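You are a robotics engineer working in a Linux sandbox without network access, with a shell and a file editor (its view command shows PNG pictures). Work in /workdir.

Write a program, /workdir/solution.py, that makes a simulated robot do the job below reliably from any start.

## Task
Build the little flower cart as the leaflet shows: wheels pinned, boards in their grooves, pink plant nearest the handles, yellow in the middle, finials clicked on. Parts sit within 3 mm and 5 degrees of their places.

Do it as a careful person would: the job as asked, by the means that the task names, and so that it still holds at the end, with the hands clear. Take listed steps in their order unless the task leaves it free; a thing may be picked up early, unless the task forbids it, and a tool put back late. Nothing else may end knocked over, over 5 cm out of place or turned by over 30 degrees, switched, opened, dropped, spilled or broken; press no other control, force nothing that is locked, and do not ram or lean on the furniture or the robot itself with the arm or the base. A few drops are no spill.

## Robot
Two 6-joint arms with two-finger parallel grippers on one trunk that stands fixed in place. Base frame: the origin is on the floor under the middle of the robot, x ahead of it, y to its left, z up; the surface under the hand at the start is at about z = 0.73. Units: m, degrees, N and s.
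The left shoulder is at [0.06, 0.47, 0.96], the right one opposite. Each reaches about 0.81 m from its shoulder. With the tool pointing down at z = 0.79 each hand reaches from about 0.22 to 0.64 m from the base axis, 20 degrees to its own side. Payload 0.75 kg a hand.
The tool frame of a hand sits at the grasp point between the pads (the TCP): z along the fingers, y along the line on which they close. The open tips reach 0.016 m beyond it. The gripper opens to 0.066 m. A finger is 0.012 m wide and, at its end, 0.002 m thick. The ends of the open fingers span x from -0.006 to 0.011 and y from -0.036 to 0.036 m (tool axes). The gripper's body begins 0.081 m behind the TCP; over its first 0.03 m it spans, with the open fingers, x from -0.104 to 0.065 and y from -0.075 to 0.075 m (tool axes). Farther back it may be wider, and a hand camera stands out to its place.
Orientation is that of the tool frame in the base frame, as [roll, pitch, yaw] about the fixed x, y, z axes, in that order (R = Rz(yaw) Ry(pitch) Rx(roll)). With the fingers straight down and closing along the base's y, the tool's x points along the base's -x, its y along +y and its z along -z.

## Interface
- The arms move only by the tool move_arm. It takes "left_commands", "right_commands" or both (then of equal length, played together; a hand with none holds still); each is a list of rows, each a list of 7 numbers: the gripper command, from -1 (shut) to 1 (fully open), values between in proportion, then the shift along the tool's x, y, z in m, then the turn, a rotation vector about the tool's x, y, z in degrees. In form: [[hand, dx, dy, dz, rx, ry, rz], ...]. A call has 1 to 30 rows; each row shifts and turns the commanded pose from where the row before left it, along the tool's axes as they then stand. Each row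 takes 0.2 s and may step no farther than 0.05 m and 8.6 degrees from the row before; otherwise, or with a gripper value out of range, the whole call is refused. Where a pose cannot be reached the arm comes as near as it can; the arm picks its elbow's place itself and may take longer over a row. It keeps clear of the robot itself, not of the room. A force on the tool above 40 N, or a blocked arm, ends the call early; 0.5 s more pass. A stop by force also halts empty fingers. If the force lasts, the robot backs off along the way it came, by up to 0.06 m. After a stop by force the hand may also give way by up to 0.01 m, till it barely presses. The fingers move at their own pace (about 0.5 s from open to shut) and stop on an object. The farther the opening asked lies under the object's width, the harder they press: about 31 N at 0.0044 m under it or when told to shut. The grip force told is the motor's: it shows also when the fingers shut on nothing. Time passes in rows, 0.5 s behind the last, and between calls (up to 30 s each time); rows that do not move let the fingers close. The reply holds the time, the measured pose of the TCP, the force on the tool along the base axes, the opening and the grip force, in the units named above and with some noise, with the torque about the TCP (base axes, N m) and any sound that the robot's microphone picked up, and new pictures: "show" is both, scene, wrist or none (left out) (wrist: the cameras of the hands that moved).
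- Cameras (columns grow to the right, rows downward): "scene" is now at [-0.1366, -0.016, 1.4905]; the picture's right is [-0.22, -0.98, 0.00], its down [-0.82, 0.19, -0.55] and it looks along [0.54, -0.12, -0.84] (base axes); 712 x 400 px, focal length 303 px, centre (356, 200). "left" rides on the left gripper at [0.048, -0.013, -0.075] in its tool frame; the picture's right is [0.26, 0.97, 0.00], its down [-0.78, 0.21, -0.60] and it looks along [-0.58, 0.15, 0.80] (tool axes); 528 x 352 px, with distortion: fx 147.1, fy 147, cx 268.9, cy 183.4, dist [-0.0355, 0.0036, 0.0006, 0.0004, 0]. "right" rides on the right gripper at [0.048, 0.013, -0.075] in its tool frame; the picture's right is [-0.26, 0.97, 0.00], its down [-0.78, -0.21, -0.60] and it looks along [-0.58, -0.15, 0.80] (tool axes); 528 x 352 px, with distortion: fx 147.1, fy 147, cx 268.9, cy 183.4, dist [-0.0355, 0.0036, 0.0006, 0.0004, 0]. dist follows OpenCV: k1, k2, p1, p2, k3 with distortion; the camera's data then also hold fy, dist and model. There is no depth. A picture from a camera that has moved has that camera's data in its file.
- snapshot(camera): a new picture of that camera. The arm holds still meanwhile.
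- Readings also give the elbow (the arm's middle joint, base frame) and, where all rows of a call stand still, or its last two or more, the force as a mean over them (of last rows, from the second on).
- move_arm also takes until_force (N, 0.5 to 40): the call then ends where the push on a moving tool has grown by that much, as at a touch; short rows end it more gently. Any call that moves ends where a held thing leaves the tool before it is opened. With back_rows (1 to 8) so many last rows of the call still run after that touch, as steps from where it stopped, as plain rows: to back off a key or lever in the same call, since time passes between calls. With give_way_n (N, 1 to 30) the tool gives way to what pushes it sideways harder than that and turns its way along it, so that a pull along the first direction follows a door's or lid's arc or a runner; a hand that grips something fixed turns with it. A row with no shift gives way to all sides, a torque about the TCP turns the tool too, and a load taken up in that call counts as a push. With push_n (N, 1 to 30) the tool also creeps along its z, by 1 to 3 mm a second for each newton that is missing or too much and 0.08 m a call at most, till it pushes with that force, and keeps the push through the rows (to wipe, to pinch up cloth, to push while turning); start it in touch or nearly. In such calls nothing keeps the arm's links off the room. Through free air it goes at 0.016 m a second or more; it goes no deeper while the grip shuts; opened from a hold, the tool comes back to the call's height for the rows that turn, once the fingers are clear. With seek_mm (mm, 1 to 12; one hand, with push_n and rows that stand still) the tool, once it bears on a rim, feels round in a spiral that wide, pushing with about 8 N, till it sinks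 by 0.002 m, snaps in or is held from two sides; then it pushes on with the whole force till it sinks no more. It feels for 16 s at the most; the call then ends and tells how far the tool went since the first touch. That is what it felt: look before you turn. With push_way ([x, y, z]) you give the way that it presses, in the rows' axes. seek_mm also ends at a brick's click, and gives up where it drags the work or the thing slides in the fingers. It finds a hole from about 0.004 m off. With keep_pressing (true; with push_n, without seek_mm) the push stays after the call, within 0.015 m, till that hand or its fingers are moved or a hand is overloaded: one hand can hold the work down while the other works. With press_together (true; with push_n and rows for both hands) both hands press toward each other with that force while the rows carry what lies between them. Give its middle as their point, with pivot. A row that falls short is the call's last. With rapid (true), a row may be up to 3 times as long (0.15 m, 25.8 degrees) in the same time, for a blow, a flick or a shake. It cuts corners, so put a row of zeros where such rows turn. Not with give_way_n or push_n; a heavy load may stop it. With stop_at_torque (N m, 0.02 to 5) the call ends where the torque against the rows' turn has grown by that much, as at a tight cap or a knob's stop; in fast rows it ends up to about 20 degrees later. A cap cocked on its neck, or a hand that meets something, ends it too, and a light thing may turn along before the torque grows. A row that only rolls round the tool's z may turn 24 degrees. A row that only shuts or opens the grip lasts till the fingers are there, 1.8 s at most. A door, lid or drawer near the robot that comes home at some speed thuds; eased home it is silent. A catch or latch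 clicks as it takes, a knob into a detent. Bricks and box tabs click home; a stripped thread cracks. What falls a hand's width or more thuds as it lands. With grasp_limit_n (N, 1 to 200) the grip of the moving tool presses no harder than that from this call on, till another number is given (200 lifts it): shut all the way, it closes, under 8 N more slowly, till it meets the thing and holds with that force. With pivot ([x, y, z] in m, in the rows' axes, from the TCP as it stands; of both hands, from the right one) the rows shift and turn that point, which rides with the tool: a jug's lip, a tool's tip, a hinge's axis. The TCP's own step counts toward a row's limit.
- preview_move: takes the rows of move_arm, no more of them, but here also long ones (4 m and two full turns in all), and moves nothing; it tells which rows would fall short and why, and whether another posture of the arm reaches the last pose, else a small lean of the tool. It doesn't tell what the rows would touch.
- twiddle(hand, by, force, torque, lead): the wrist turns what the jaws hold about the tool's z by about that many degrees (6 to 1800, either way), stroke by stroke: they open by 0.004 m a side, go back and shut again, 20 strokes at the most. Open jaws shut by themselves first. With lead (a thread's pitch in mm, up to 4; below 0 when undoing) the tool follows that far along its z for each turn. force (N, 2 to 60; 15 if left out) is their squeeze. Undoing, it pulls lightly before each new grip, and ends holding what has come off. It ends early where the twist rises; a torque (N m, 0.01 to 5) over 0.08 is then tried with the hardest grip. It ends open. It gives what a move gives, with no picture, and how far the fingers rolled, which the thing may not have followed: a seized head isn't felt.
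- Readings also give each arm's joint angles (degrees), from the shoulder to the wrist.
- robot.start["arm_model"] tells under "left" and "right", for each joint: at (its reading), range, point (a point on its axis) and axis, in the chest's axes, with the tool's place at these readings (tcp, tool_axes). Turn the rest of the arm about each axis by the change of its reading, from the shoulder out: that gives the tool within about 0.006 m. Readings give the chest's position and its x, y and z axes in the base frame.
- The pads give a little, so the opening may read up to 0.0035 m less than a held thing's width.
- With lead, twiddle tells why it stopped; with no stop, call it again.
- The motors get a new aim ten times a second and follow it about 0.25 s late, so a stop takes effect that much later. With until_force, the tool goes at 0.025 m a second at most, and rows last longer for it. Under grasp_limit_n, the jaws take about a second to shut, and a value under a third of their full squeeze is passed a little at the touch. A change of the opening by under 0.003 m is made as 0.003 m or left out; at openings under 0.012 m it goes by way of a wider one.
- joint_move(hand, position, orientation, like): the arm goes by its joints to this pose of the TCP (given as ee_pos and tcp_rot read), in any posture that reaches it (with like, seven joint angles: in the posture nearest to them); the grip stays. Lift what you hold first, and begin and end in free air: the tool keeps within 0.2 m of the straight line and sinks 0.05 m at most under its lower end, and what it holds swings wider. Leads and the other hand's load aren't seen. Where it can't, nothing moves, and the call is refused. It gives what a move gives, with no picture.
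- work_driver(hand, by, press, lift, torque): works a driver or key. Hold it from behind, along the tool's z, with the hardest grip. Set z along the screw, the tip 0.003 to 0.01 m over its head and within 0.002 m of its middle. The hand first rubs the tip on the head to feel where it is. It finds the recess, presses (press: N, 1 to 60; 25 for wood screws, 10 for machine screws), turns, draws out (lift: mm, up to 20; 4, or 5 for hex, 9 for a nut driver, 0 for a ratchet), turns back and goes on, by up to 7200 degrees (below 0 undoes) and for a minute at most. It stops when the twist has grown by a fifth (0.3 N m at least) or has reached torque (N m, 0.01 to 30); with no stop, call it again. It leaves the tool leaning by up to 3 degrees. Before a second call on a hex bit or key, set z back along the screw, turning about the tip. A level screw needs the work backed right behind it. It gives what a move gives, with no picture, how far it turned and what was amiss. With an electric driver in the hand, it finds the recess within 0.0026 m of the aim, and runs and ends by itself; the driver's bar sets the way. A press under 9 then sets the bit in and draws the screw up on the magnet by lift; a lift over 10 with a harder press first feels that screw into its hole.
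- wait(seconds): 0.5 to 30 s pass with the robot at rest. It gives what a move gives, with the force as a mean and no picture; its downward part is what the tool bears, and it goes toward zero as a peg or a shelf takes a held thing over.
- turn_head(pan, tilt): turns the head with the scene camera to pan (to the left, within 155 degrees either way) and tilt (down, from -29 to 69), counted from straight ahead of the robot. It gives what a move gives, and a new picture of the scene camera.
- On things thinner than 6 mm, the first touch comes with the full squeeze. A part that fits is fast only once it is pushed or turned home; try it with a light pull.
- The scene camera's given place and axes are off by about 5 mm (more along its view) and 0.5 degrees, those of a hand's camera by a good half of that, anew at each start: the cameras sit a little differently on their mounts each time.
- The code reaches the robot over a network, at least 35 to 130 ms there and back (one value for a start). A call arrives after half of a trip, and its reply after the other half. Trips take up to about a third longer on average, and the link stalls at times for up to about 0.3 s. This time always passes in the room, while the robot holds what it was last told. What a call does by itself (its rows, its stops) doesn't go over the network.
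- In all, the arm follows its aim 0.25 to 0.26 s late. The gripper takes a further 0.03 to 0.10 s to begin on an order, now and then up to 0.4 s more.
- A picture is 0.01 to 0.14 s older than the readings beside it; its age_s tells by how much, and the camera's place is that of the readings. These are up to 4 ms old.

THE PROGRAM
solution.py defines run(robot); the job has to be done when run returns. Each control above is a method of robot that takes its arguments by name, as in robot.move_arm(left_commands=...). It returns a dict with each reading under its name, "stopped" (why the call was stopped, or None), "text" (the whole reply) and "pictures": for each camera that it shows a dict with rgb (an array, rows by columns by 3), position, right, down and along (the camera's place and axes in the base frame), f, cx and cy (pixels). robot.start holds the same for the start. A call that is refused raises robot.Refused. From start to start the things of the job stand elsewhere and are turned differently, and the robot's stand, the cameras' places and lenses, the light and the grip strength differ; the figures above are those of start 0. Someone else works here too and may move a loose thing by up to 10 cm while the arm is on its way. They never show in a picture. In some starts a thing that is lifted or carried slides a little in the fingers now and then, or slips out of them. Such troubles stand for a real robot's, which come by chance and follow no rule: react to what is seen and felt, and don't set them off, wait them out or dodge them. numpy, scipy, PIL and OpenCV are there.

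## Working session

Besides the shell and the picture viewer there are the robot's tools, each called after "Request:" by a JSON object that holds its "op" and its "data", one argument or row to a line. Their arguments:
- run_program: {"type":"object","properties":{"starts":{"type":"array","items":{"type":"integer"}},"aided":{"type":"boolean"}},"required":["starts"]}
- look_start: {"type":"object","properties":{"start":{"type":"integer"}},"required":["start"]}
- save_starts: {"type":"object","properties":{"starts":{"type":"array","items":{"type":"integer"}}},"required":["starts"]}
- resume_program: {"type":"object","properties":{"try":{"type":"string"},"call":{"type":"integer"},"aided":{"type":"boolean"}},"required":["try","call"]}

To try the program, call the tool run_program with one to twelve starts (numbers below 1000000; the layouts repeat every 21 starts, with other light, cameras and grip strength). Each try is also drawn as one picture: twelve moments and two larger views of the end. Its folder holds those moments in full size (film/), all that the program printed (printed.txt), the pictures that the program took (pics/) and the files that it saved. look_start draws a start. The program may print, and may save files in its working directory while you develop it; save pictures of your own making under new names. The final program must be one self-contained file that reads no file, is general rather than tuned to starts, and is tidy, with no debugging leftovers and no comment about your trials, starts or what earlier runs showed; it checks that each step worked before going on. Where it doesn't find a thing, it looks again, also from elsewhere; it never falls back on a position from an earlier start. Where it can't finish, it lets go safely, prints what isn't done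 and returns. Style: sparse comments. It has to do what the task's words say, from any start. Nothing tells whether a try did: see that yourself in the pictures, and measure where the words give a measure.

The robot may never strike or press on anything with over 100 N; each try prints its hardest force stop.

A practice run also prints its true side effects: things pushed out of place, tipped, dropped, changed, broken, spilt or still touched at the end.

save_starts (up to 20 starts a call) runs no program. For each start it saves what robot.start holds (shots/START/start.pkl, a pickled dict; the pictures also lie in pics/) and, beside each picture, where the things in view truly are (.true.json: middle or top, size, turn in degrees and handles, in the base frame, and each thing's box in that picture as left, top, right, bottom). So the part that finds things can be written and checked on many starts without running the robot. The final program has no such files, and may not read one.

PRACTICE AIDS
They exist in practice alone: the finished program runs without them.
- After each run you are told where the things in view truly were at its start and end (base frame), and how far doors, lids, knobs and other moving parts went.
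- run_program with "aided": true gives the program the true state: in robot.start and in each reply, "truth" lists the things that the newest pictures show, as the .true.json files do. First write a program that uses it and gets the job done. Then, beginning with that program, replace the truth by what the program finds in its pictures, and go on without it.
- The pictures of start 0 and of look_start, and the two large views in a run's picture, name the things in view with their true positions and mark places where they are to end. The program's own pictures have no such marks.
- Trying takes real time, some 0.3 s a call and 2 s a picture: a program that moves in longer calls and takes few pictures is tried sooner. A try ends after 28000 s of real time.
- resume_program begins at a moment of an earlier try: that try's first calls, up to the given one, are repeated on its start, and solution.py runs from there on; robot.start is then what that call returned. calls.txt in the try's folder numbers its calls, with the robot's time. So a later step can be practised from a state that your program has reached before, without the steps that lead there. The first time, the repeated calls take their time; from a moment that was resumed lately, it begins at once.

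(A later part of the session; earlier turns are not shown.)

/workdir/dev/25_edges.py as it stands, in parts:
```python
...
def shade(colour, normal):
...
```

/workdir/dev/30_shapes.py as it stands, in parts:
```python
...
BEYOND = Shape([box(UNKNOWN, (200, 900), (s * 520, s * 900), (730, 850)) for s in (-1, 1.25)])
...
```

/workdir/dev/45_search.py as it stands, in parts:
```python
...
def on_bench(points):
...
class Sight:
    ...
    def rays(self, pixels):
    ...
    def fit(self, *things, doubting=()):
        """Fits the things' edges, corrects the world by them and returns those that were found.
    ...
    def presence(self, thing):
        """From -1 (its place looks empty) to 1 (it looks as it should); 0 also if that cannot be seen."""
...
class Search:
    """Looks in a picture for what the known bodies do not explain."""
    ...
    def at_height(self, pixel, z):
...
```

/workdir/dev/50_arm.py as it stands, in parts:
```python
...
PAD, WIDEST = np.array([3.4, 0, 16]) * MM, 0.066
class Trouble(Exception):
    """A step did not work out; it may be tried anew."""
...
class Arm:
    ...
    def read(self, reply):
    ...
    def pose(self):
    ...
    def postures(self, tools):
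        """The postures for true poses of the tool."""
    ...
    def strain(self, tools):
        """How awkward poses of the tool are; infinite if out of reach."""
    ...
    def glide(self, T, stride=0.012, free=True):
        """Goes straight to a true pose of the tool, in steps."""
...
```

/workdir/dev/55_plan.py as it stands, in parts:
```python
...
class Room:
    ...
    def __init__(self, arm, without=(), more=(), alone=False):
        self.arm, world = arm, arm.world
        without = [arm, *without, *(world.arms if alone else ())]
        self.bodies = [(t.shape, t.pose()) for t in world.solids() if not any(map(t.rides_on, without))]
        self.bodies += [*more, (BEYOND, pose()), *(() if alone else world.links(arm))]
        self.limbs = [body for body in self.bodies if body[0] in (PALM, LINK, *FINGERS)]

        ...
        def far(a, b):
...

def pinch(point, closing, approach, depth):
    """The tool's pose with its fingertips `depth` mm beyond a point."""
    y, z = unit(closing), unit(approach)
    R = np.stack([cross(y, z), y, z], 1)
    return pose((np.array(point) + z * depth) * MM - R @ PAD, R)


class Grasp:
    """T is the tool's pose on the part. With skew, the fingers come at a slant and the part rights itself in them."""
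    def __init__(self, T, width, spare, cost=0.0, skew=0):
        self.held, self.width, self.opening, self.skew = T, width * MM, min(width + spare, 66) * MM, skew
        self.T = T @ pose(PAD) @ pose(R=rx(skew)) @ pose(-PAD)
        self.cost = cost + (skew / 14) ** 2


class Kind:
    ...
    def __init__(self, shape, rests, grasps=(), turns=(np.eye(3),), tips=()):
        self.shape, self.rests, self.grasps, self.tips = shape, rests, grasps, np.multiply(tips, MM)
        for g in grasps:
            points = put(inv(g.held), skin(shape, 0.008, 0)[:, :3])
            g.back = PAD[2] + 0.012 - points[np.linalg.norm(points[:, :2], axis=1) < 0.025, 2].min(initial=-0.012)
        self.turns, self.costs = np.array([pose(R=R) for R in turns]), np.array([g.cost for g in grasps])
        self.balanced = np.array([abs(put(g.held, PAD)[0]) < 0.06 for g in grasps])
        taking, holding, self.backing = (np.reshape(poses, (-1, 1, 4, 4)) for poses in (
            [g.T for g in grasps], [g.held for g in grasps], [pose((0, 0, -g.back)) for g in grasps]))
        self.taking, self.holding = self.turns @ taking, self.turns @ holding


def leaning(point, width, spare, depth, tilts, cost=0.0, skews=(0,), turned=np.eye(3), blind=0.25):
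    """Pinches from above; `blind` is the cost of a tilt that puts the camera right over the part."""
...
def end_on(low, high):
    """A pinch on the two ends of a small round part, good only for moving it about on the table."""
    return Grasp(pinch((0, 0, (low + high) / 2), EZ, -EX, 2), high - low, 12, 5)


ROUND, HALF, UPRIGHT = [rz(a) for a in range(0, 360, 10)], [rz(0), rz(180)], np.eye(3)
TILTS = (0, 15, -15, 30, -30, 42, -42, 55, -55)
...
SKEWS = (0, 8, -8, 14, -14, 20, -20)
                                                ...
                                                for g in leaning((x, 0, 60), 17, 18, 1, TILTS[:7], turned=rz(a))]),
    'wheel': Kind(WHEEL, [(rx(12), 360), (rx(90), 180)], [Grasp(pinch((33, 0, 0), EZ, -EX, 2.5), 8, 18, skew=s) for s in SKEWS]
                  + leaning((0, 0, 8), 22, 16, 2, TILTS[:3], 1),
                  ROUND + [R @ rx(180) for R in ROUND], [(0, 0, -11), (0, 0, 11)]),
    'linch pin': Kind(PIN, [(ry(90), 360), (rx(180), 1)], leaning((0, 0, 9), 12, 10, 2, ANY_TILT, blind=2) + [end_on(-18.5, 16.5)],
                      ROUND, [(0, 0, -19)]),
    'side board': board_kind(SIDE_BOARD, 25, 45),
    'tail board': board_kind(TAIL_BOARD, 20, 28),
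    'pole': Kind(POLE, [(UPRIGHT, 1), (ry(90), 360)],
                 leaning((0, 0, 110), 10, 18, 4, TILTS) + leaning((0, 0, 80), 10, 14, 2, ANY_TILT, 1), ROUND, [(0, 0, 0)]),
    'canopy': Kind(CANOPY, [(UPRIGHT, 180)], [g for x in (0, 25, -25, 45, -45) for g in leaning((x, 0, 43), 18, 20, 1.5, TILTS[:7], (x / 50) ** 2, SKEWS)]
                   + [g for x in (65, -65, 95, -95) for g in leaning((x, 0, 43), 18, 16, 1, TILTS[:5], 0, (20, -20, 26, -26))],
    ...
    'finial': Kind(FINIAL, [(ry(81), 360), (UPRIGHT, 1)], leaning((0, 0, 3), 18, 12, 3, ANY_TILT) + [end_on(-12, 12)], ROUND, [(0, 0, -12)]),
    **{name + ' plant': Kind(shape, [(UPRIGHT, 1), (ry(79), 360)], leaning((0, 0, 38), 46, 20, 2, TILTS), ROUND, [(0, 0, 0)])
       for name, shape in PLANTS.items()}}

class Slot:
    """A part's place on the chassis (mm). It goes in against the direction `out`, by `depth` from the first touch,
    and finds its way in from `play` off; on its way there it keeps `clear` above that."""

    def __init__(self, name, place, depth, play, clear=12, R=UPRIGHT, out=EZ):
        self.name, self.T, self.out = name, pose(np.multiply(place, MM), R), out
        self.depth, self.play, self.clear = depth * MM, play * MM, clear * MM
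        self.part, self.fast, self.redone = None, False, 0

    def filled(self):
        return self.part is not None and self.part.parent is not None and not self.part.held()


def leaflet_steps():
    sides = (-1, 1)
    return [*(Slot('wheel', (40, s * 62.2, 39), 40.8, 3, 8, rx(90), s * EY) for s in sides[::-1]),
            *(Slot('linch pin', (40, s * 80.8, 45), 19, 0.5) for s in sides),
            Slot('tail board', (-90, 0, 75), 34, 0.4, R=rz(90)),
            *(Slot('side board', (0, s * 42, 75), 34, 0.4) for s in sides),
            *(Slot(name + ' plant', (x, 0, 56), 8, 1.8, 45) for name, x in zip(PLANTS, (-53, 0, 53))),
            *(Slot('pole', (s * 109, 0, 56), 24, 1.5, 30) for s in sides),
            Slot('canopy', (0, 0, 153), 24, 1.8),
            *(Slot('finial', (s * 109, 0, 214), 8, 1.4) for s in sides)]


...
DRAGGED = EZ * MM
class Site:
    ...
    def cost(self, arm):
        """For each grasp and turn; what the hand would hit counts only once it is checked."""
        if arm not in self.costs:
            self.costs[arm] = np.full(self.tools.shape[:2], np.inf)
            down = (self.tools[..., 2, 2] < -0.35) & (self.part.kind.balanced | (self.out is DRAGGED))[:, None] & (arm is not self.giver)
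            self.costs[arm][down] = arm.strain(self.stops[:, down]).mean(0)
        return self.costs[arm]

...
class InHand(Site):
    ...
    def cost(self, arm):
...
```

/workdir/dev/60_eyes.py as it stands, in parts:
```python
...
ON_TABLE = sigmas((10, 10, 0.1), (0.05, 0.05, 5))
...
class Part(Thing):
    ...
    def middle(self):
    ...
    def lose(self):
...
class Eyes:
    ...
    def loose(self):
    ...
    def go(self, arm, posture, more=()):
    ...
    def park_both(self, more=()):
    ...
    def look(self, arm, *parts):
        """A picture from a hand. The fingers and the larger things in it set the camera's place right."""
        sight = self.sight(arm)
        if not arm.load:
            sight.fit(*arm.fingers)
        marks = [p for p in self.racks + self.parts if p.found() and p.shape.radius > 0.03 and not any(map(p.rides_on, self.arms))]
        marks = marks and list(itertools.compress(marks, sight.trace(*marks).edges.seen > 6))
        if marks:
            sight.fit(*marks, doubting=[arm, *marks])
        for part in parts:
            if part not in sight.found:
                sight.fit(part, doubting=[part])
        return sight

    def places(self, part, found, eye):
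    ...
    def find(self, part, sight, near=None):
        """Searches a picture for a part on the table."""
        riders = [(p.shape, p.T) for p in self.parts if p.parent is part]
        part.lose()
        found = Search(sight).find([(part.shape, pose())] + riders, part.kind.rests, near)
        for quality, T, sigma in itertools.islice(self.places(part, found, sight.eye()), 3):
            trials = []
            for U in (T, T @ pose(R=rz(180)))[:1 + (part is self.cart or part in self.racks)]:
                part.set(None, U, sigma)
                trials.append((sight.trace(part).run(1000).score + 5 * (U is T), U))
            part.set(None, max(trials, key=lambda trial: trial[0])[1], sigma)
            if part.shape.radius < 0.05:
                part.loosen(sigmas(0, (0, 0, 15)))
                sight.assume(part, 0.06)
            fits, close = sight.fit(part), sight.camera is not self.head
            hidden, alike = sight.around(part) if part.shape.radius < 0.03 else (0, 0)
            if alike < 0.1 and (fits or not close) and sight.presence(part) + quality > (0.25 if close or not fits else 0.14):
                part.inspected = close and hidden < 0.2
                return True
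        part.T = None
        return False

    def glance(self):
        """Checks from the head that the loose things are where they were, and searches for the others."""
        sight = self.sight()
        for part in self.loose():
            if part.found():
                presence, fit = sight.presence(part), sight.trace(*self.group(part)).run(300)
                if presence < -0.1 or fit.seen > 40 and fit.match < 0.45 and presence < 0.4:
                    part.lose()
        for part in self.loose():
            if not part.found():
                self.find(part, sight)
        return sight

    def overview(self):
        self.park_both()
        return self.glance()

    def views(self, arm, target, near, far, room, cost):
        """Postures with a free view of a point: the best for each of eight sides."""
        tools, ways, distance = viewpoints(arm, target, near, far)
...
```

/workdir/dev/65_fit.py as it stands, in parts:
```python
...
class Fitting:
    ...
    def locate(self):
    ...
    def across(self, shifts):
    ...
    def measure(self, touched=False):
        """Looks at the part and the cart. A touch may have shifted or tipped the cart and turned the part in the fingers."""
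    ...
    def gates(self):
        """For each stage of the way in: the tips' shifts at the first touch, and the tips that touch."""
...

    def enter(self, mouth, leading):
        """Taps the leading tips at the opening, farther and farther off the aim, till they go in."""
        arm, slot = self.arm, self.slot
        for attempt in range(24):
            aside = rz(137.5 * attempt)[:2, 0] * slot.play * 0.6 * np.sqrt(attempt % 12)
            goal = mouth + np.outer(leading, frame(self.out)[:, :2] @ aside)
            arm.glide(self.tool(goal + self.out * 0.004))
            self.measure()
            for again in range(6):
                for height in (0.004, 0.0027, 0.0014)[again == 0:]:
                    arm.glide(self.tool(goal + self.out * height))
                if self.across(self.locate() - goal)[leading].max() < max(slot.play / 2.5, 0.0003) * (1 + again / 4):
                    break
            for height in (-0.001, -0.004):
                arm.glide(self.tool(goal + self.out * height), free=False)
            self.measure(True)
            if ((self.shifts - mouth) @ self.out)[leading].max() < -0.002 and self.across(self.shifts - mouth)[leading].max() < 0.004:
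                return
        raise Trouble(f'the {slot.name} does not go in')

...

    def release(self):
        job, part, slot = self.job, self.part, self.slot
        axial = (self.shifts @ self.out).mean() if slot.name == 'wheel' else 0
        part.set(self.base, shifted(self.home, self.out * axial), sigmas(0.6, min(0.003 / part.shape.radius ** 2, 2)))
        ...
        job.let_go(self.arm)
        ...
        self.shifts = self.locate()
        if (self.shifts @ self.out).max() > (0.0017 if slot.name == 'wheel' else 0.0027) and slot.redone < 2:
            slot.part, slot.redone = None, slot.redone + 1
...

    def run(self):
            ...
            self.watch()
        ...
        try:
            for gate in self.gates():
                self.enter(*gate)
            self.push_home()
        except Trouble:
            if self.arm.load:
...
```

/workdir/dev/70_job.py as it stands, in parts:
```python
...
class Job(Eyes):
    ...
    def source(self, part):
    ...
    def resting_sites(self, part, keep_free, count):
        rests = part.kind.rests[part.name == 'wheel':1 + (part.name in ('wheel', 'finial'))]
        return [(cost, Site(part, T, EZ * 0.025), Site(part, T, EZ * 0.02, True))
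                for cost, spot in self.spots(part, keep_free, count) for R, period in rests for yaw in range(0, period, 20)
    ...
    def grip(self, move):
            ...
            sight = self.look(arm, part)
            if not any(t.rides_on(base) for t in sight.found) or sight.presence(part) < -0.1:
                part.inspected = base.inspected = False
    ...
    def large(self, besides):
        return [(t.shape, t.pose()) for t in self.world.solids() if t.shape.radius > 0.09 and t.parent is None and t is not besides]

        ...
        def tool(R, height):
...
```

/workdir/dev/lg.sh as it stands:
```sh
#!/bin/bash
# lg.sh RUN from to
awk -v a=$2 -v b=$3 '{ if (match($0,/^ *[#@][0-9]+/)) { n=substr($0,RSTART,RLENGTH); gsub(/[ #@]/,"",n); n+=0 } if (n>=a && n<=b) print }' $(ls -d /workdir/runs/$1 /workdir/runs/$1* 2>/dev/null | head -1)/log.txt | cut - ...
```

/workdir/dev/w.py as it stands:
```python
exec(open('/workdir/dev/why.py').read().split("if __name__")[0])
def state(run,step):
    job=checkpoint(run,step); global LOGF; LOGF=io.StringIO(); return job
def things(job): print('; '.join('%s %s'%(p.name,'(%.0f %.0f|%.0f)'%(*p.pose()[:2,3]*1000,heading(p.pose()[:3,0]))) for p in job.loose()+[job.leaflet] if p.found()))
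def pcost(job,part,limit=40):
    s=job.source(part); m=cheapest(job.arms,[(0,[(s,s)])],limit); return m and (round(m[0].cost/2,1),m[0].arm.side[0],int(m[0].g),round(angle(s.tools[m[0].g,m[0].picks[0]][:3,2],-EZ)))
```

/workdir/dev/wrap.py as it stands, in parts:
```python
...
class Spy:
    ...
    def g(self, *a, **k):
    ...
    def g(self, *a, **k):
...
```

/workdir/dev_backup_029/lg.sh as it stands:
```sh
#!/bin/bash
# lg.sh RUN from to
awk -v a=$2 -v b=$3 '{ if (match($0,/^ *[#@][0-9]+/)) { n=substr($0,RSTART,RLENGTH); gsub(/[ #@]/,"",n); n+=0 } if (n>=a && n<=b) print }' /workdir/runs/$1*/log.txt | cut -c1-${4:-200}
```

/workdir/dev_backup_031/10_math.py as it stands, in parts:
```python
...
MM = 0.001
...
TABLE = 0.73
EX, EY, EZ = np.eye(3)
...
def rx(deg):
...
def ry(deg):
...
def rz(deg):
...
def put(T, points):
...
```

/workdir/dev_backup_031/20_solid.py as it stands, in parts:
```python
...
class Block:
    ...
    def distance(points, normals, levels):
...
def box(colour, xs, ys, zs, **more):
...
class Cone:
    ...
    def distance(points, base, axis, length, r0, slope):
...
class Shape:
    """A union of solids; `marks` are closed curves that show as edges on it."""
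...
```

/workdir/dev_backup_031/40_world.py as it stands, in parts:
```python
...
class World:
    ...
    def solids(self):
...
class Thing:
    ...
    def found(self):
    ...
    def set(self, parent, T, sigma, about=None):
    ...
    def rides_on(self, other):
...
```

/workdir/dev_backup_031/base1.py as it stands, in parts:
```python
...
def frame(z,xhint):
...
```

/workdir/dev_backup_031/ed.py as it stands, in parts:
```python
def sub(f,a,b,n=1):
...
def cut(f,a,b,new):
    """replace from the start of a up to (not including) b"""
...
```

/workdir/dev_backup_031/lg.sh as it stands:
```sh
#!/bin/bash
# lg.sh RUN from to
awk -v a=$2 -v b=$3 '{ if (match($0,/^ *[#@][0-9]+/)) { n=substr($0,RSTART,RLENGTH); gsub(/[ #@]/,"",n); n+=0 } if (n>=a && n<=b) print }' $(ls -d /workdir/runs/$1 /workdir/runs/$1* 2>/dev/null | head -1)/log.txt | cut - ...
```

```bash
cd /workdir && cat dev/45_search.py; dev/lg.sh 032_start19 975 990 220
```

```text
# ---------------------------------------------------------------- reading one picture

def unlike(seen, expected, shiny=False):
    """From 0 to 1, how little two log colours agree."""
    d = seen - expected
    light, tint = d.mean(-1), expected.std(-1) * 1.73
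    return 1 - np.exp(-0.5 * (((d * d).sum(-1) - 3 * light ** 2) / (0.06 + (0.15 + 0.12 * shiny) * tint) ** 2 + (light / (0.3 + 0.4 * shiny)) ** 2))


def on_bench(points):
    return (abs(points[..., 0] - 0.54) < 0.34) & (abs(points[..., 1] - 0.07) < 0.58)


def resting(shape, R, height=TABLE):
    return pose((0, 0, height - (shape.hull @ R.T)[:, 2].min()), R)


ROUND_ABOUT = np.array([rz(a)[:2, 0] for a in range(0, 360, 6)])


def lattice(xs, ys):
    return np.stack(np.meshgrid(xs, ys), -1).reshape(-1, 2)


class Sight:
    """A picture compared with the model of the world."""

    def __init__(self, world, camera, view):
        self.world, self.camera, self.view, self.found = world, camera, view, []

    def log(self):
        pixels = lattice(*(np.arange(5, n, 10) for n in self.view.size))
        far, colour, _, _ = self.cast(pixels)
        bare = pixels[(colour == GREY) & on_bench(self.eye() + self.rays(pixels) * far[:, None])]
        return np.log(self.view.rgb * self.balance(bare) + 25).astype(np.float32)

    def balance(self, bare):
        """A smooth gain that turns the bare table grey."""
        def terms(pixels):
            u, v = ((pixels - bare.mean(0)) / self.view.size[0] * 4).T
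            return np.c_[np.ones_like(u), np.tanh(u), np.tanh(v), np.tanh(u * u)]

        if len(bare) < 60:
            return self.camera.gain
        gains, A = np.log(COLOURS[GREY] / (self.view.sample(self.view.rgb, bare) + 1)), terms(bare)
        k = np.r_[[np.median(gains, 0)], np.zeros((3, 3))]
        self.camera.gain = np.exp(k[0])
        for _ in range(4):
            w = np.exp(-((gains - A @ k) ** 2).sum(1) / 0.06)
            k = np.linalg.solve((A.T * w) @ A + np.diag([1e-3, 1, 1, 1]) * (0.02 * w.sum() + 1), (A.T * w) @ gains)
        return np.exp(terms(lattice(*map(np.arange, self.view.size))) @ k).reshape(self.view.rgb.shape)

    def eye(self):
        return self.camera.pose()[:3, 3]

    def rays(self, pixels):
        return self.view.rays(pixels) @ self.camera.pose()[:3, :3].T

    def cast(self, pixels, without=()):
        return cast(self.world.bodies(without), self.eye(), self.rays(pixels))

    def trace(self, *things):
        solids, camera = self.world.solids(), self.camera
        J = np.concatenate([node.jacobian() for node in (camera, *things)])
        rough = [sigmas(0.12, 0.06 + 0.003 / t.shape.radius) * (3 if isinstance(t.parent, Thing) else 1) for t in things]
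        noise = np.diag(np.concatenate([sigmas(0.05, 0.04), *rough]) ** 2)
        riders = [i for i, t in enumerate(solids) if camera.parent and t.rides_on(camera.parent)]
        fit = Fit(self.view, camera.pose(), self.world.bodies(), list(map(solids.index, things)), J @ self.world.P @ J.T + noise, riders)
        fit.J, fit.noise = J, noise
        return fit

    def fit(self, *things, doubting=()):
        """Fits the things' edges, corrects the world by them and returns those that were found.

        After a poor match it tries again, less sure of those in `doubting`.
        """
        fit = self.trace(*things).run()
        if doubting and fit.seen > 10 and fit.match < 0.66:
            kept = self.world.P.copy()
            for node in doubting:
                node.unsettle()
            bold = self.trace(*things).run()
            if bold.good.any() and bold.match > fit.match + 0.05 + 2 / fit.seen and bold.score > 1.15 * fit.score + 2:
                fit = bold
            else:
                self.world.P = kept
        if fit.good.any():
            self.world.correct(fit.J, fit.noise, fit.y, fit.after)
        found = list(itertools.compress(things, fit.good))
        self.found += found
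        return found

    def assume(self, thing, trust=1.0):
        """Takes the picture to show a thing where it is expected."""
        fit = self.trace(thing)
        self.world.correct(fit.J, fit.noise, fit.y, fit.foreseen(trust))

    def presence(self, thing):
        """From -1 (its place looks empty) to 1 (it looks as it should); 0 also if that cannot be seen."""
        points = put(inv(self.camera.pose()) @ thing.pose(), thing.shape.hull)
        if (points[:, 2] < 0.01).all():
            return 0.0
        uv = np.clip(self.view.project(points[points[:, 2] > 0.01]), 1, self.view.size - 2)
        pixels = lattice(*np.linspace(uv.min(0), uv.max(0), 30).T)
        _, colour, normal, which = self.cast(pixels)
        k = which == self.world.solids().index(thing)
        if not k.any():
            return 0.0
        behind = self.cast(pixels[k], [thing])[1:3]
        there, gone, seen = shade(colour[k], normal[k]), shade(*behind), self.view.sample(self.log, pixels[k])
        plain = (seen.mean(1) > np.log(60)) & (colour[k] != behind[0])
        room = (unlike(there, gone) * plain).sum() + 4 * 900 / (np.ptp(uv, axis=0).prod() + 1)
        return ((unlike(seen, gone) - unlike(seen, there, colour[k] == BRASS)) * plain).sum() / room

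    def around(self, thing):
        """The shares of a ring round a small thing that are hidden, and that show more of its colour."""
        middle = put(inv(self.camera.pose()) @ thing.pose(), thing.shape.centre)
        ring = middle + ROUND_ABOUT @ frame(middle)[:, :2].T * (thing.shape.radius + 0.004)
        pixels = self.view.project(ring)
        _, colour, normal, _ = self.cast(pixels, [thing])
        hidden, seen, own = (colour == BLACK) | ~self.view.shows(ring), self.view.sample(self.log, pixels), thing.shape.colour[0]
        alike = unlike(seen, shade(own, 0.6 * EZ), own == BRASS) < unlike(seen, shade(colour, normal)) - 0.2
        return hidden.mean(), (alike & ~hidden).mean()


class Search:
    """Looks in a picture for what the known bodies do not explain."""

    def __init__(self, sight):
        self.view, self.log, self.eye, self.rays = sight.view, sight.log, sight.eye(), sight.rays
        size = tuple(int(n) for n in self.view.size)
        pixels = lattice(*(np.arange(0.5, n, 2) for n in size))
        far, colour, normal, _ = sight.cast(pixels)
        maps = far, on_bench(self.eye + self.rays(pixels) * far[:, None]) & (colour != BLACK), shade(colour, normal)
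        self.far, self.bench, expected = (
            cv2.resize(x.reshape(size[1] // 2, size[0] // 2, -1).astype(np.float32), size, interpolation=cv2.INTER_NEAREST)
            for x in maps)
        shadows = expected - 0.35, *(np.roll(expected, by, (0, 1)) for by in ((2, 0), (-2, 0), (0, 2), (0, -2)))
        self.odd = np.min([unlike(self.log, x) for x in (expected, *shadows)], 0)

    def at_height(self, pixel, z):
        ray = self.rays(pixel)
        return self.eye + ray * (z - self.eye[2]) / min(ray[2], -0.05)

    def seeds(self, colours, radius, count):
        """Pixels at the middle of unexplained patches of these colours and about this size."""
        self.hued = np.maximum(self.odd - np.min([unlike(self.log, shade(c, 0.6 * EZ), c == BRASS) for c in colours], 0), 0).astype(np.float32)
        reach = self.view.f[0] * radius / np.percentile(self.far[self.bench > 0], 30)
        near, wide = (cv2.GaussianBlur(self.hued, (0, 0), max(1.0, reach / 3) * k) for k in (1, 2.5))
        blobs, seeds = (near - (1.5 if radius < 0.03 else 0.5) * wide) * self.bench, []
        while len(seeds) < count and blobs.max() > 0.01:
            v, u = np.unravel_index(blobs.argmax(), blobs.shape)
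            seeds.append(np.array([u, v], float))
            cv2.circle(blobs, (int(u), int(v)), int(reach * 0.8) + 3, 0, -1)
        return seeds

    def rate(self, parts, R, pixel, span):
        """Slides a picture of the parts, turned by R, about a pixel. Returns the best (quality, pixel, pose)."""
        shape = parts[0][0]
        T = resting(shape, R)
        centre = put(T, shape.centre)
        middle = self.at_height(pixel, centre[2])
        size = min(self.view.f[0] * shape.radius / np.linalg.norm(middle - self.eye), 150)
        stride = max(size / 16, 0.7)
        grid = lattice(*[np.arange(-22, 23) * stride] * 2)
        placed = shifted(T, middle - centre)
        depth, colour, normal, which = cast([(s, placed @ U) for s, U in parts], self.eye, self.rays(pixel + grid))
        mask = (which >= 0).reshape(45, 45).astype(np.uint8)
        gap, band = (2 * int(px / stride + 0.7) + 1 for px in (0.8 + size / 30, 2.8 + size / 7))
        ring = cv2.dilate(mask, np.ones((band, band))) > cv2.dilate(mask, np.ones((gap, gap)))
        inner, outer = (k[::len(k) // n + 1] for k, n in ((np.flatnonzero(mask), 250), (np.flatnonzero(ring), 100)))
        if not len(inner) or not len(outer):
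            return -1.0, pixel, placed
        shifts = pixel + lattice(*[np.linspace(-1, 1, 11) * (span * size + 1)] * 2)
        at, sample = shifts[:, None] + grid[inner], self.view.sample
        shown = (sample(self.far, at) > depth[inner] - 0.01) & ((at > 0) & (at < self.view.size - 1)).all(-1)
        gain = sample(self.odd, at) - unlike(sample(self.log, at), shade(colour[inner], normal[inner]), colour[inner] == BRASS)
        quality = (gain * shown).sum(1) / np.maximum(shown.sum(1), 0.6 * len(inner))
        around = shifts[:, None] + grid[outer]
        quality -= (0.3 * sample(self.odd, around) + 0.4 * sample(self.hued, around)).mean(1) * ring.sum() / mask.sum()
        best = quality.argmax()
        return quality[best], shifts[best], shifted(T, self.at_height(shifts[best], centre[2]) - centre)

    def find(self, parts, rests, near=None):
        """Likely poses of the parts on the table, as (quality, pose), the best first.

        `rests` holds (orientation, period of its heading in degrees); the first part carries the others.
        """
        found, radius = [], parts[0][0].radius
        colours = {int(c) for shape, _ in parts for c in shape.colour} - {DARK, WHITE} or {WHITE}
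        for seed in self.seeds(colours, radius, 6 if radius > 0.1 else 10):
            if near is not None and np.linalg.norm(self.at_height(seed, near[2]) - near) > 0.04 + radius:
                continue
            turns = [rz(yaw) @ R for R, period in rests for yaw in range(0, period, 15)]
            quality, pixel, T = max((self.rate(parts, R, seed, 0.5) for R in turns), key=lambda r: r[0])
            for step in (8, 4) if quality > -0.1 else ():
                quality, pixel, T = max((self.rate(parts, rz(yaw) @ T[:3, :3], pixel, step / 50)
                                         for yaw in (0, -step, step)), key=lambda r: r[0])
            if quality > 0 and on_bench(T[:3, 3]):
                found.append((quality, T))
        return sorted(found, key=lambda r: -r[0])
#981 1239s find pink plant [301.6 -273.6 746.6 | -0.0 79.0 -149.7]
  @981 right: f1.00 wheelR 0.92/93~0.6 !pink 0.29/63~0.6 yellow 0.76/54~0.5 purple 0.95/59~0.8 pole 1.00/34~0.6 ; pink 0.58/63~0.2 ; (pink 0.42)
#981 1239s TAKE pink plant right cost 3.9 g7 skew 0 [301.6 -273.6 746.6 | -0.0 79.0 -149.7] tilt 36 55
  @986 right: f0.95 wheelR 0.92/88~1.2 canopy 0.82/33~1.4 chassi 0.58/29~1.2 !pink 0.28/66~1.2 yellow 0.91/53~1.3 purple 0.90/48~1.3 pole 0.86/42~1.2 wheel 0.81/28~1.2 pole 0.88/27~1.1 side 0.91/19~1.1 ; {no 0.23>0.40} !
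#986 1251s RECOVER the pink plant is not where it was
```

```bash
cd /workdir && python dev/ov.py 032_start19 981 986 scale=1.3 crop=300,200,760,560; cp pics/a.png pics/b.png; python dev/ov.py 032_start17 815 scale=1.3 crop=300,150,760,510; python -c "
from PIL import Image
a,b=Image.open('/workdir/pics/b.png'),Image.open('/workdir/pics/a.png'); S=Image.new('RGB',(a.width+b.width,a.height)); S.paste(a,(0,0)); S.paste(b,(a.width,0)); S.save('/workdir/pics/a.png')"
```

```text
(no output)
```

View /workdir/pics/a.png

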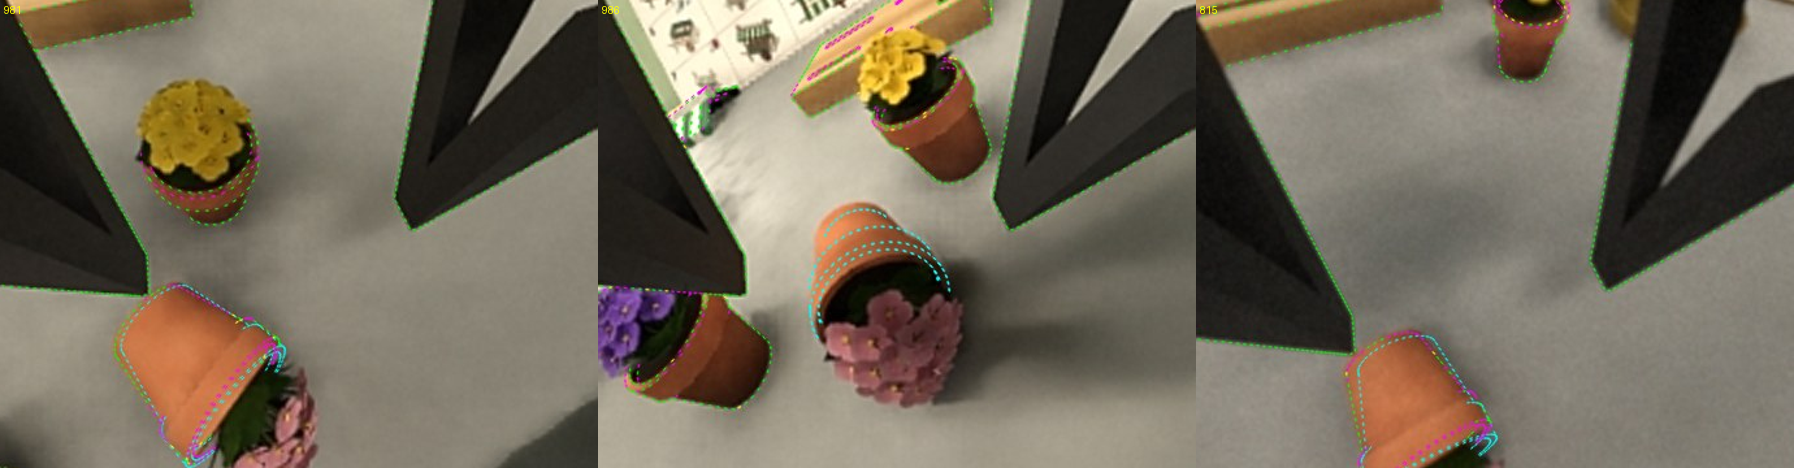

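```bash
cd /workdir && for r in runs/03[012]_*; do grep -o "@[0-9]* [a-z]*:\|![a-zA-Z]* [0-9.]*/[0-9]*" $r/log.txt | awk -v r=${r#runs/} '/@/{n=$1; next} {split($2,a,"/"); if (a[2]>55 && ($1=="!wheelR"||$1=="!boardR"||$1=="!canopy"||$1=="!chassi")) s=s" "n$1" "$2} END{if (s) print r, substr(s,1,260)}'; done; echo; grep -h -A6 "TAKE wheel [lr].*skew -\?\(14\|20\)" runs/03[012]_*/log.txt | grep "TAKE\|TRUTH wheel rack\|TRUTH canopy pole" | cut -c1-110; sed -n 1,109p dev/40_world.py | grep -n "def \|class "; grep -n "def box" -A8 dev/*solid.py dev/30_shapes.py | head -14
```

```text
030_start11  @523!boardR 0.38/155 @1313!chassi 0.38/144 @1319!chassi 0.33/147 @1328!chassi 0.33/147 @1336!chassi 0.37/145 @1346!chassi 0.31/142 @1404!chassi 0.43/67 @1555!chassi 0.37/60 @1662!chassi 0.26/90 @1783!chassi 0.28/90 @1901!chassi 0.22/89 @2021!chassi 0.23/90 @2
030_start13  @948!chassi 0.44/186 @1679!chassi 0.31/58
030_start2  @485!boardR 0.36/122 @490!boardR 0.40/151
030_start22  @23!boardR 0.37/197 @454!boardR 0.31/104 @460!boardR 0.23/151 @765!chassi 0.41/173 @773!chassi 0.46/170 @1312!chassi 0.43/56 @1317!chassi 0.39/58 @1531!chassi 0.37/145 @1540!chassi 0.33/130 @1565!chassi 0.40/123 @1573!chassi 0.37/70 @1708!chassi 0.30/94 @1831
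030_start27  @1824!chassi 0.32/117 @1839!chassi 0.31/134
030_start7  @1291!chassi 0.34/134 @1297!chassi 0.36/136 @1314!chassi 0.39/134 @1322!chassi 0.38/136 @1328!chassi 0.42/135 @1334!chassi 0.37/135 @1344!chassi 0.33/139 @1447!chassi 0.40/86 @1473!chassi 0.34/111 @1701!chassi 0.32/137 @1727!chassi 0.40/135 @1735!chassi 0.41/
031_start10  @47!chassi 0.11/329 @52!chassi 0.13/318 @66!chassi 0.07/129 @80!chassi 0.09/217 @87!chassi 0.09/252 @92!chassi 0.08/86 @98!chassi 0.05/58 @110!chassi 0.17/129 @128!chassi 0.26/175 @133!boardR 0.41/101 @133!canopy 0.70/81 @133!chassi 0.06/850 @133!chassi 0.06/
031_start12  @543!boardR 0.28/112 @548!boardR 0.32/158 @647!canopy 0.25/63 @886!chassi 0.45/189 @894!chassi 0.45/177 @899!chassi 0.46/177 @1300!chassi 0.40/84 @1412!chassi 0.36/107 @1417!chassi 0.39/102 @1427!chassi 0.38/97 @1435!chassi 0.36/75 @1446!chassi 0.35/75 @1568!
031_start18  @799!canopy 0.27/59 @803!canopy 0.39/57
031_start3  @533!canopy 0.39/149 @714!boardR 0.40/158 @1612!chassi 0.38/59 @1828!chassi 0.38/81
031_start5  @308!wheelR 0.04/74 @317!wheelR 0.01/81
031_start8  @460!boardR 0.37/167 @1543!chassi 0.29/75
031_start9  @24!boardR 0.35/205 @468!boardR 0.38/86 @590!boardR 0.35/88
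032_start10  @507!boardR 0.35/110 @513!boardR 0.34/148 @1268!boardR 0.37/110 @1272!boardR 0.40/65 @1377!boardR 0.34/71
032_start15  @556!boardR 0.40/158 @1254!chassi 0.44/137 @1641!chassi 0.42/97 @1647!chassi 0.44/104 @1695!canopy 0.26/120 @1701!canopy 0.37/116 @1711!canopy 0.39/115 @1716!canopy 0.29/120 @1726!canopy 0.32/119
032_start16  @1200!chassi 0.37/110 @1217!chassi 0.39/112 @1225!chassi 0.36/114 @1235!chassi 0.37/114 @1320!chassi 0.41/122 @1444!chassi 0.29/84 @1450!chassi 0.38/81
032_start17  @19!chassi 0.44/76 @756!chassi 0.42/189 @763!chassi 0.42/173
032_start19  @1680!chassi 0.37/96 @1687!chassi 0.31/80
032_start3  @212!wheelR 0.12/125 @260!wheelR 0.12/143 @262!wheelR 0.21/59 @271!wheelR 0.10/111 @806!canopy 0.38/151 @826!boardR 0.37/159 @2018!boardR 0.44/56 @2035!chassi 0.40/67 @2278!chassi 0.39/111
032_start9  @24!boardR 0.35/206 @801!boardR 0.41/116 @806!boardR 0.40/158 @1156!chassi 0.42/177 @1837!chassi 0.33/80 @1854!chassi 0.29/107 @1859!chassi 0.35/76 @2033!chassi 0.40/79

#213 317s TAKE wheel right cost 1.3 g3 skew 14 [660.7 -235.2 781.9 | 90.3 0.0 -113.2] tilt 17 10
#243 348s TAKE wheel right cost 1.6 g3 skew 14 [645.6 -198.0 781.9 | 90.6 -0.0 -73.6] tilt 18 10
#171 272s TAKE wheel right cost 1.4 g4 skew -14 [615.6 -156.3 781.9 | 90.6 -0.0 -58.5] tilt 15 0
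#194 281s TAKE wheel right cost 2.6 g4 skew -14 [615.4 -62.4 781.8 | 90.6 0.0 -91.3] tilt 25 10
#184 280s TAKE wheel right cost 1.7 g3 skew 14 [604.2 -104.8 782.0 | 90.4 -0.0 -98.3] tilt 17 10
#207 279s TAKE wheel right cost 2.4 g5 skew 20 [648.2 -159.5 781.9 | 90.7 0.0 -85.9] tilt 23 0
#190 292s TAKE wheel right cost 2.6 g5 skew 20 [615.5 -62.8 781.8 | 90.5 -0.0 -91.3] tilt 28 10
#212 318s TRUTH canopy pole [574.,-170.,813.] -92.0
#212 318s TRUTH canopy pole [634.,-172.,813.] -90.0
#212 318s TRUTH wheel rack [606.,-106.,743.] -92.0
#261 374s TAKE wheel right cost 1.7 g3 skew 14 [604.4 -104.9 781.9 | 90.5 -0.0 -98.2] tilt 18 10
#327 446s TAKE wheel rack right cost 2.3 g421 skew 14 [633.3 -151.5 730.0 | 0.0 0.0 -99.4] tilt 20 20
#357 477s TAKE wheel right cost 0.5 g1 skew 8 [606.3 -151.6 781.8 | 90.6 -0.0 -100.2] tilt 13 0
5:def sigmas(mm, deg):
10:def carried(A, B):
17:def both(R):
21:class World:
24:    def __init__(self):
28:    def allot(self, sigma):
34:    def reset(self, k, spread):
38:    def correct(self, J, noise, y, after):
47:    def solids(self):
50:    def bodies(self, without=()):
53:    def links(self, without=None):
57:class Thing:
60:    def __init__(self, world, name, shape=None, parent=None, T=None, sigma=np.zeros(6)):
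65:    def pose(self):
68:    def found(self):
71:    def jacobian(self):
79:    def amend(self, d):
83:    def set(self, parent, T, sigma, about=None):
88:    def loosen(self, sigma, about=None):
93:    def pass_to(self, parent):
103:    def rides_on(self, other):
106:    def doubt(self, other):
dev/20_solid.py:52:def box(colour, xs, ys, zs, **more):
dev/20_solid.py-53-    return Block(colour, (zs[0], *xs, *ys), (zs[1], *xs, *ys), **more)
dev/20_solid.py-54-
dev/20_solid.py-55-
dev/20_solid.py-56-class Cone:
dev/20_solid.py-57-    """A frustum from a to b with radii r0 and r1."""
dev/20_solid.py-58-
dev/20_solid.py-59-    def __init__(self, colour, a, b, r0, r1=None, cuts=(), edges=True):
dev/20_solid.py-60-        self.colour, self.cuts, self.edges = colour, cuts, edges
--
dev/old_solid.py:20:def box(colour, xs, ys, zs, T=np.eye(4), **more):
dev/old_solid.py-21-    lims = np.array([xs, ys, zs], float)
dev/old_solid.py-22-    return Solid(BOX, colour, T @ pose(lims.mean(1) * MM), abs(lims[:, 1] - lims[:, 0]) / 2, **more)
dev/old_solid.py-23-
```

```bash
cd /workdir && cat > /tmp/a.py <<'EOF'
exec(open('/workdir/dev/w.py').read())
job=state('032_start14',5); p=[p for p in job.parts if p.name=='linch pin' and p.parent is None][0]; a=job.arms[1]
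s=job.source(p); g=len(p.kind.grasps)-1
for t in range(36):
    if s.tools[g,t][2,2]<-0.3: print(t,s.tools[g,t][:3,2].round(2),a.postures(s.stops[:,g,t]).round(0).tolist()[0],s.cost(a)[g,t].round(1))
# feasible tilt directions with a level closing line
for tilt in (30,40,50,60,68):
    row=[]
    for d in range(-30,90,10):
        c=[a.strain(pose(p.middle(),rz(d)@ry(180-tilt)@rz(r))@pose(-PAD)) for r in (0,180)]
        row.append('%4.1f'%min(c))
    print(tilt,' '.join(row))
EOF
OMP_NUM_THREADS=1 python /tmp/a.py 2>&1 | sed 's/np.float64//g' | cut -c1-170 | head -40
```

```text
11 [ 0.93 -0.14 -0.34] [40.0, 72.0, 57.0, -100.0, 46.0, 125.0] inf
12 [ 0.86 -0.13 -0.5 ] [38.0, 69.0, 55.0, -82.0, 40.0, 109.0] inf
13 [ 0.76 -0.12 -0.64] [37.0, 68.0, 50.0, -60.0, 39.0, 87.0] inf
14 [ 0.64 -0.1  -0.77] [35.0, 70.0, 40.0, -39.0, 45.0, 65.0] inf
15 [ 0.49 -0.08 -0.87] [33.0, nan, nan, nan, nan, nan] inf
16 [ 0.34 -0.05 -0.94] [31.0, nan, nan, nan, nan, nan] inf
17 [ 0.17 -0.03 -0.98] [29.0, nan, nan, nan, nan, nan] inf
18 [-0. -0. -1.] [27.0, nan, nan, nan, nan, nan] inf
19 [-0.17  0.03 -0.98] [25.0, nan, nan, nan, nan, nan] inf
20 [-0.34  0.05 -0.94] [24.0, nan, nan, nan, nan, nan] inf
21 [-0.49  0.08 -0.87] [22.0, nan, nan, nan, nan, nan] inf
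22 [-0.64  0.1  -0.77] [21.0, nan, nan, nan, nan, nan] inf
23 [-0.76  0.12 -0.64] [20.0, nan, nan, nan, nan, nan] inf
24 [-0.86  0.13 -0.5 ] [20.0, nan, nan, nan, nan, nan] inf
25 [-0.93  0.14 -0.34] [19.0, nan, nan, nan, nan, nan] inf
30  inf  inf  inf  inf  inf  3.1  inf  2.5  inf  inf  inf  inf
40  inf  inf  inf  1.6  1.4  1.6  1.7  1.5  1.4  inf  inf  inf
50  inf  inf  inf  1.9  2.4  inf  inf  inf  2.0  2.2  inf  inf
60  inf  inf  inf  2.7  3.3  inf  inf  inf  2.8  inf  inf  inf
68  inf  inf  inf  inf  inf  inf  inf  inf  inf  inf  inf  inf
```

```bash
cd /workdir && cat dev/ed.py && sed -n 21,56p dev/40_world.py && cat > /tmp/e.py <<'EOF'
exec(open('/workdir/dev/ed.py').read())
# plants
sub('55',"""[(UPRIGHT, 1), (ry(79), 360)], leaning((0, 0, 38), 46, 20, 2, TILTS), ROUND, [(0, 0, 0)])
       for name""","""[(UPRIGHT, 1), (ry(90), 360)],
                             leaning((0, 0, 38), 46, 20, 2, (*TILTS, 68, -68, 85, -85, 110, -110), blind=5), ROUND, [(0, 0, 0)])
       for name""")
sub('70',"""rests = part.kind.rests[part.name == 'wheel':1 + (part.name in ('wheel', 'finial'))]
""","""rests = part.kind.rests[part.name == 'wheel':1 + (part.name in ('wheel', 'finial') or part.pose()[2, 2] < 0.5 and 'plant' in part.name)]
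""")
# wheel skews
sub('55',"8, 18, skew=s) for s in SKEWS]","8, 18, skew=s) for s in SKEWS[:5]]")
# rough holds
sub('55',"""    \"\"\"A pinch on the two ends of a small round part, good only for moving it about on the table.\"\"\"
    return Grasp(pinch((0, 0, (low + high) / 2), EZ, -EX, 2), high - low, 12, 5)""",
"""    return Grasp(pinch((0, 0, (low + high) / 2), EZ, -EX, 2), high - low, 12, ROUGH)""")
sub('55',"""def pinch(point,""","""ROUGH = 5  # the least cost of a hold that is good only for moving a part about on the table


def pinch(point,""")
sub('55',"""ANY_TILT, blind=2) + [end_on(-18.5, 16.5)],
                      ROUND""","""ANY_TILT, blind=2) + [end_on(-18.5, 16.5)]
                      + [g for a in (40, -40) for g in leaning((0, 0, 8), 18.5, 10, 2, TILTS[3:], ROUGH, turned=rx(a) @ ry(90))],
                      ROUND""")
sub('55',"""            down = (self.tools[..., 2, 2] < -0.35) & (self.part.kind.balanced | (self.out is DRAGGED))[:, None] & (arm is not self.giver)
""","""            kind = self.part.kind
            apt = kind.fine if self.slot else kind.balanced | (self.out is DRAGGED)
            down = (self.tools[..., 2, 2] < -0.35) & apt[:, None] & (arm is not self.giver)
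""")
sub('55',"""        taking, holding, self.backing""","""        self.fine = self.balanced & np.array([not g.rough for g in grasps], bool)
        taking, holding, self.backing""")
sub('55',"""        self.balanced = np.array([abs(put(g.held, PAD)[0]) < 0.06 for g in grasps])""","""        self.balanced = np.array([abs(put(g.held, PAD)[0]) < 0.06 for g in grasps], bool)""")
sub('55',"""        self.cost = cost + (skew / 14) ** 2""","""        self.cost, self.rough = cost + (skew / 14) ** 2, cost >= ROUGH""")
# fitting
cut('65',"    def enter(self","    def release",'''    def entries(self, mouth, leading):
        """Taps the leading tips at the opening, farther and farther off the aim; yields whenever they go in."""
        arm, slot = self.arm, self.slot
        for attempt in range(24):
            aside = rz(137.5 * attempt)[:2, 0] * slot.play * 0.6 * np.sqrt(attempt % 12)
            goal = mouth + np.outer(leading, frame(self.out)[:, :2] @ aside)
            arm.glide(self.tool(goal + self.out * 0.004))
            self.measure()
            for again in range(6):
                for height in (0.004, 0.0027, 0.0014)[again == 0:]:
                    arm.glide(self.tool(goal + self.out * height))
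                if self.across(self.locate() - goal)[leading].max() < max(slot.play / 2.5, 0.0003) * (1 + again / 4):
                    break
            for height in (-0.001, -0.004):
                arm.glide(self.tool(goal + self.out * height), free=False)
            self.measure(True)
            if ((self.shifts - mouth) @ self.out)[leading].max() < -0.002 and self.across(self.shifts - mouth)[leading].max() < 0.004:
                yield
        raise Trouble(f'the {slot.name} does not go in')

    def height(self):
        return (self.shifts @ self.out).max()

    def push_home(self):
        """Whether the part goes all the way in, or so far that it drops home when let go."""
        wheel, heights = self.slot.name == 'wheel', [np.inf, np.inf, self.height()]
        while heights[-1] > self.slot.slack:
            if len(heights) > 10 or heights[-3] - heights[-1] < 0.001 and not wheel:
                return heights[-1] < (0.0013 if wheel else 0.0035)
            self.arm.glide(self.tool(self.out * max(heights[-1] - 0.022, -0.0007 if wheel else 0.0004)), 0.005, False)
            self.measure(True)
            heights.append(self.height())
        return True

''')
sub('65',"""(self.shifts @ self.out).max() > (0.0017 if slot.name == 'wheel' else 0.0027) and""","""self.height() > slot.slack + 0.0009 and""")
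sub('65',"""            for gate in self.gates():
                self.enter(*gate)
            self.push_home()
""","""            *first, last = (self.entries(*gate) for gate in self.gates())
            for entries in first:
                next(entries)
            if not any(self.push_home() for _ in itertools.islice(last, 4)):
                raise Trouble(f'the {self.slot.name} sticks')
""")
sub('55',"""    and finds its way in from `play` off; on its way there it keeps `clear` above that.\"\"\"

    def __init__(self, name, place, depth, play, clear=12, R=UPRIGHT, out=EZ):""","""    and finds its way in from `play` off; on its way there it keeps `clear` above that. It is home within `slack`.\"\"\"

    def __init__(self, name, place, depth, play, clear=12, R=UPRIGHT, out=EZ, slack=1.8):""")
sub('55',"""self.depth, self.play, self.clear = depth * MM, play * MM, clear * MM""","""self.depth, self.play, self.clear, self.slack = depth * MM, play * MM, clear * MM, slack * MM""")
sub('55',"rx(90), s * EY) for","rx(90), s * EY, 0.8) for")
sub('55',"214), 8, 1.4) for","214), 8, 1.4, slack=2.8) for")
# moved things
sub('45',"self.world, self.camera, self.view, self.found = world, camera, view, []","self.world, self.camera, self.view, self.found, self.amiss = world, camera, view, [], []")
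sub('45',"""        self.found += found
""","""        self.found += found
        self.amiss += [t for t, seen, match in zip(things, fit.edges.seen, fit.matches) if seen > 55 and match < 0.2]
""")
sub('60',"""        for part in parts:
            if part not in sight.found:
                sight.fit(part, doubting=[part])
        return sight
""","""        for part in self.loose():
            if part in sight.amiss and part.shape.radius > 0.09:
                self.find_anew(part, sight)
        for part in parts:
            if part not in sight.found:
                sight.fit(part, doubting=[part])
        return sight
""")
sub('60',"""    def glance(self):""","""    def find_anew(self, part, sight):
        \"\"\"Searches for a thing that seems to have shifted; it keeps its place unless another is found.\"\"\"
        T = part.T
        if not self.find(part, sight):
            part.set(None, T, ON_TABLE / 2)

    def glance(self):""")
sub('60',"""                    part.lose()
        for part in self.loose():
            if not part.found():""","""                    part.lose()
                elif fit.seen > 40 and fit.match < 0.3:
                    self.find_anew(part, sight)
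        for part in self.loose():
            if not part.found():""")
sub('60',"""        self.park_both()
        return self.glance()
""","""        self.park_both()
        sight = self.glance()
        self.world.strangers = Search(sight).strangers()
        return sight
""")
sub('60',"""                part.inspected = close and hidden < 0.2
""","""                part.inspected = close and hidden < 0.2
                self.world.strangers = [s for s in self.world.strangers if s.distance(part.middle()[None])[0] > 0.005]
""")
sub('45',"""        maps = far, on_bench(self.eye + self.rays(pixels) * far[:, None]) & (colour != BLACK), shade(colour, normal)
        self.far, self.bench, expected = (""","""        maps = far, on_bench(self.eye + self.rays(pixels) * far[:, None]) & (colour != BLACK), colour == GREY, shade(colour, normal)
        self.far, self.bench, self.bare, expected = (""")
sub('45',"""    def seeds(self""","""    def strangers(self):
        \"\"\"Boxes round whatever else stands on the table, each as tall as it could be.\"\"\"
        odd = cv2.morphologyEx((self.odd * self.bench * self.bare > 0.5).astype(np.uint8), cv2.MORPH_OPEN, np.ones((4, 4)))
        count, labels = cv2.connectedComponents(odd)
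        patches = [np.argwhere(labels == label)[:, ::-1] for label in range(1, count)]
        spans = [np.array([self.at_height(p, TABLE) for p in patch[::3]]) / MM for patch in patches if len(patch) > 80]
        return [Shape([box(UNKNOWN, (x.min(), x.max()), (y.min(), y.max()), (z[0], z[0] + min(np.ptp(x), 120)))]) for x, y, z in map(np.transpose, spans)]

    def seeds(self""")
sub('55',"""[*more, (BEYOND, pose()), *(""","""[*more, *((shape, pose()) for shape in (BEYOND, *world.strangers)), *(""")
sub('70',"""        return [(t.shape, t.pose()) for t in self.world.solids() if t.shape.radius > 0.09 and t.parent is None and t is not besides]""",
"""        things = [t for t in self.world.solids() if t.shape.radius > 0.09 and t.parent is None and t is not besides]
        return [(t.shape, t.pose()) for t in things] + [(shape, pose()) for shape in self.world.strangers]""")
sub('70',"""            if not any(t.rides_on(base) for t in sight.found) or sight.presence(part) < -0.1:""",
"""            if sight.presence(part) < (-0.1 if any(t.rides_on(base) for t in sight.found) else 0.4):""")
EOF
python /tmp/e.py
```

```text
def sub(f,a,b,n=1):
    f=f if '/' in f else __import__('glob').glob(f'/workdir/dev/{f}*.py')[0]
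    s=open(f).read(); assert a in s,(f,a); assert n==0 or s.count(a)==1,(f,a,s.count(a)); open(f,'w').write(s.replace(a,b))
def cut(f,a,b,new):
    """replace from the start of a up to (not including) b"""
    f=f if '/' in f else __import__('glob').glob(f'/workdir/dev/{f}*.py')[0]
    s=open(f).read(); assert s.count(a)==1,(f,a,s.count(a)); i=s.index(a); j=s.index(b,i+1) if b else len(s); open(f,'w').write(s[:i]+new+s[j:])
class World:
    SIZE = 6 * 40

    def __init__(self):
        self.P, self.used, self.things, self.arms = np.zeros((self.SIZE, self.SIZE)), 0, [], []
        self.snaps, self.berth = 0, 0.015

    def allot(self, sigma):
        k = slice(self.used, self.used + 6)
        self.used += 6
        self.reset(k, np.diag(sigma ** 2))
        return k

    def reset(self, k, spread):
        self.P[k], self.P[:, k] = 0, 0
        self.P[k, k] = spread

    def correct(self, J, noise, y, after):
        """Takes in that J @ state, blurred by noise, turned out as y with covariance `after`."""
        S = J @ self.P @ J.T + noise + 1e-12 * np.eye(len(y))
        K = np.linalg.solve(S, J @ self.P).T
        self.P -= K @ (S - after) @ K.T
        self.P = (self.P + self.P.T) / 2
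        for node in self.arms + self.things:
            node.amend(K @ y)

    def solids(self):
        return [t for t in self.things if t.shape and t.found()]

    def bodies(self, without=()):
        return [(t.shape, t.pose()) for t in self.solids() if t not in without] + self.links()

    def links(self, without=None):
        return [body for arm in self.arms if arm is not without for body in arm.links(arm.posture())]
```

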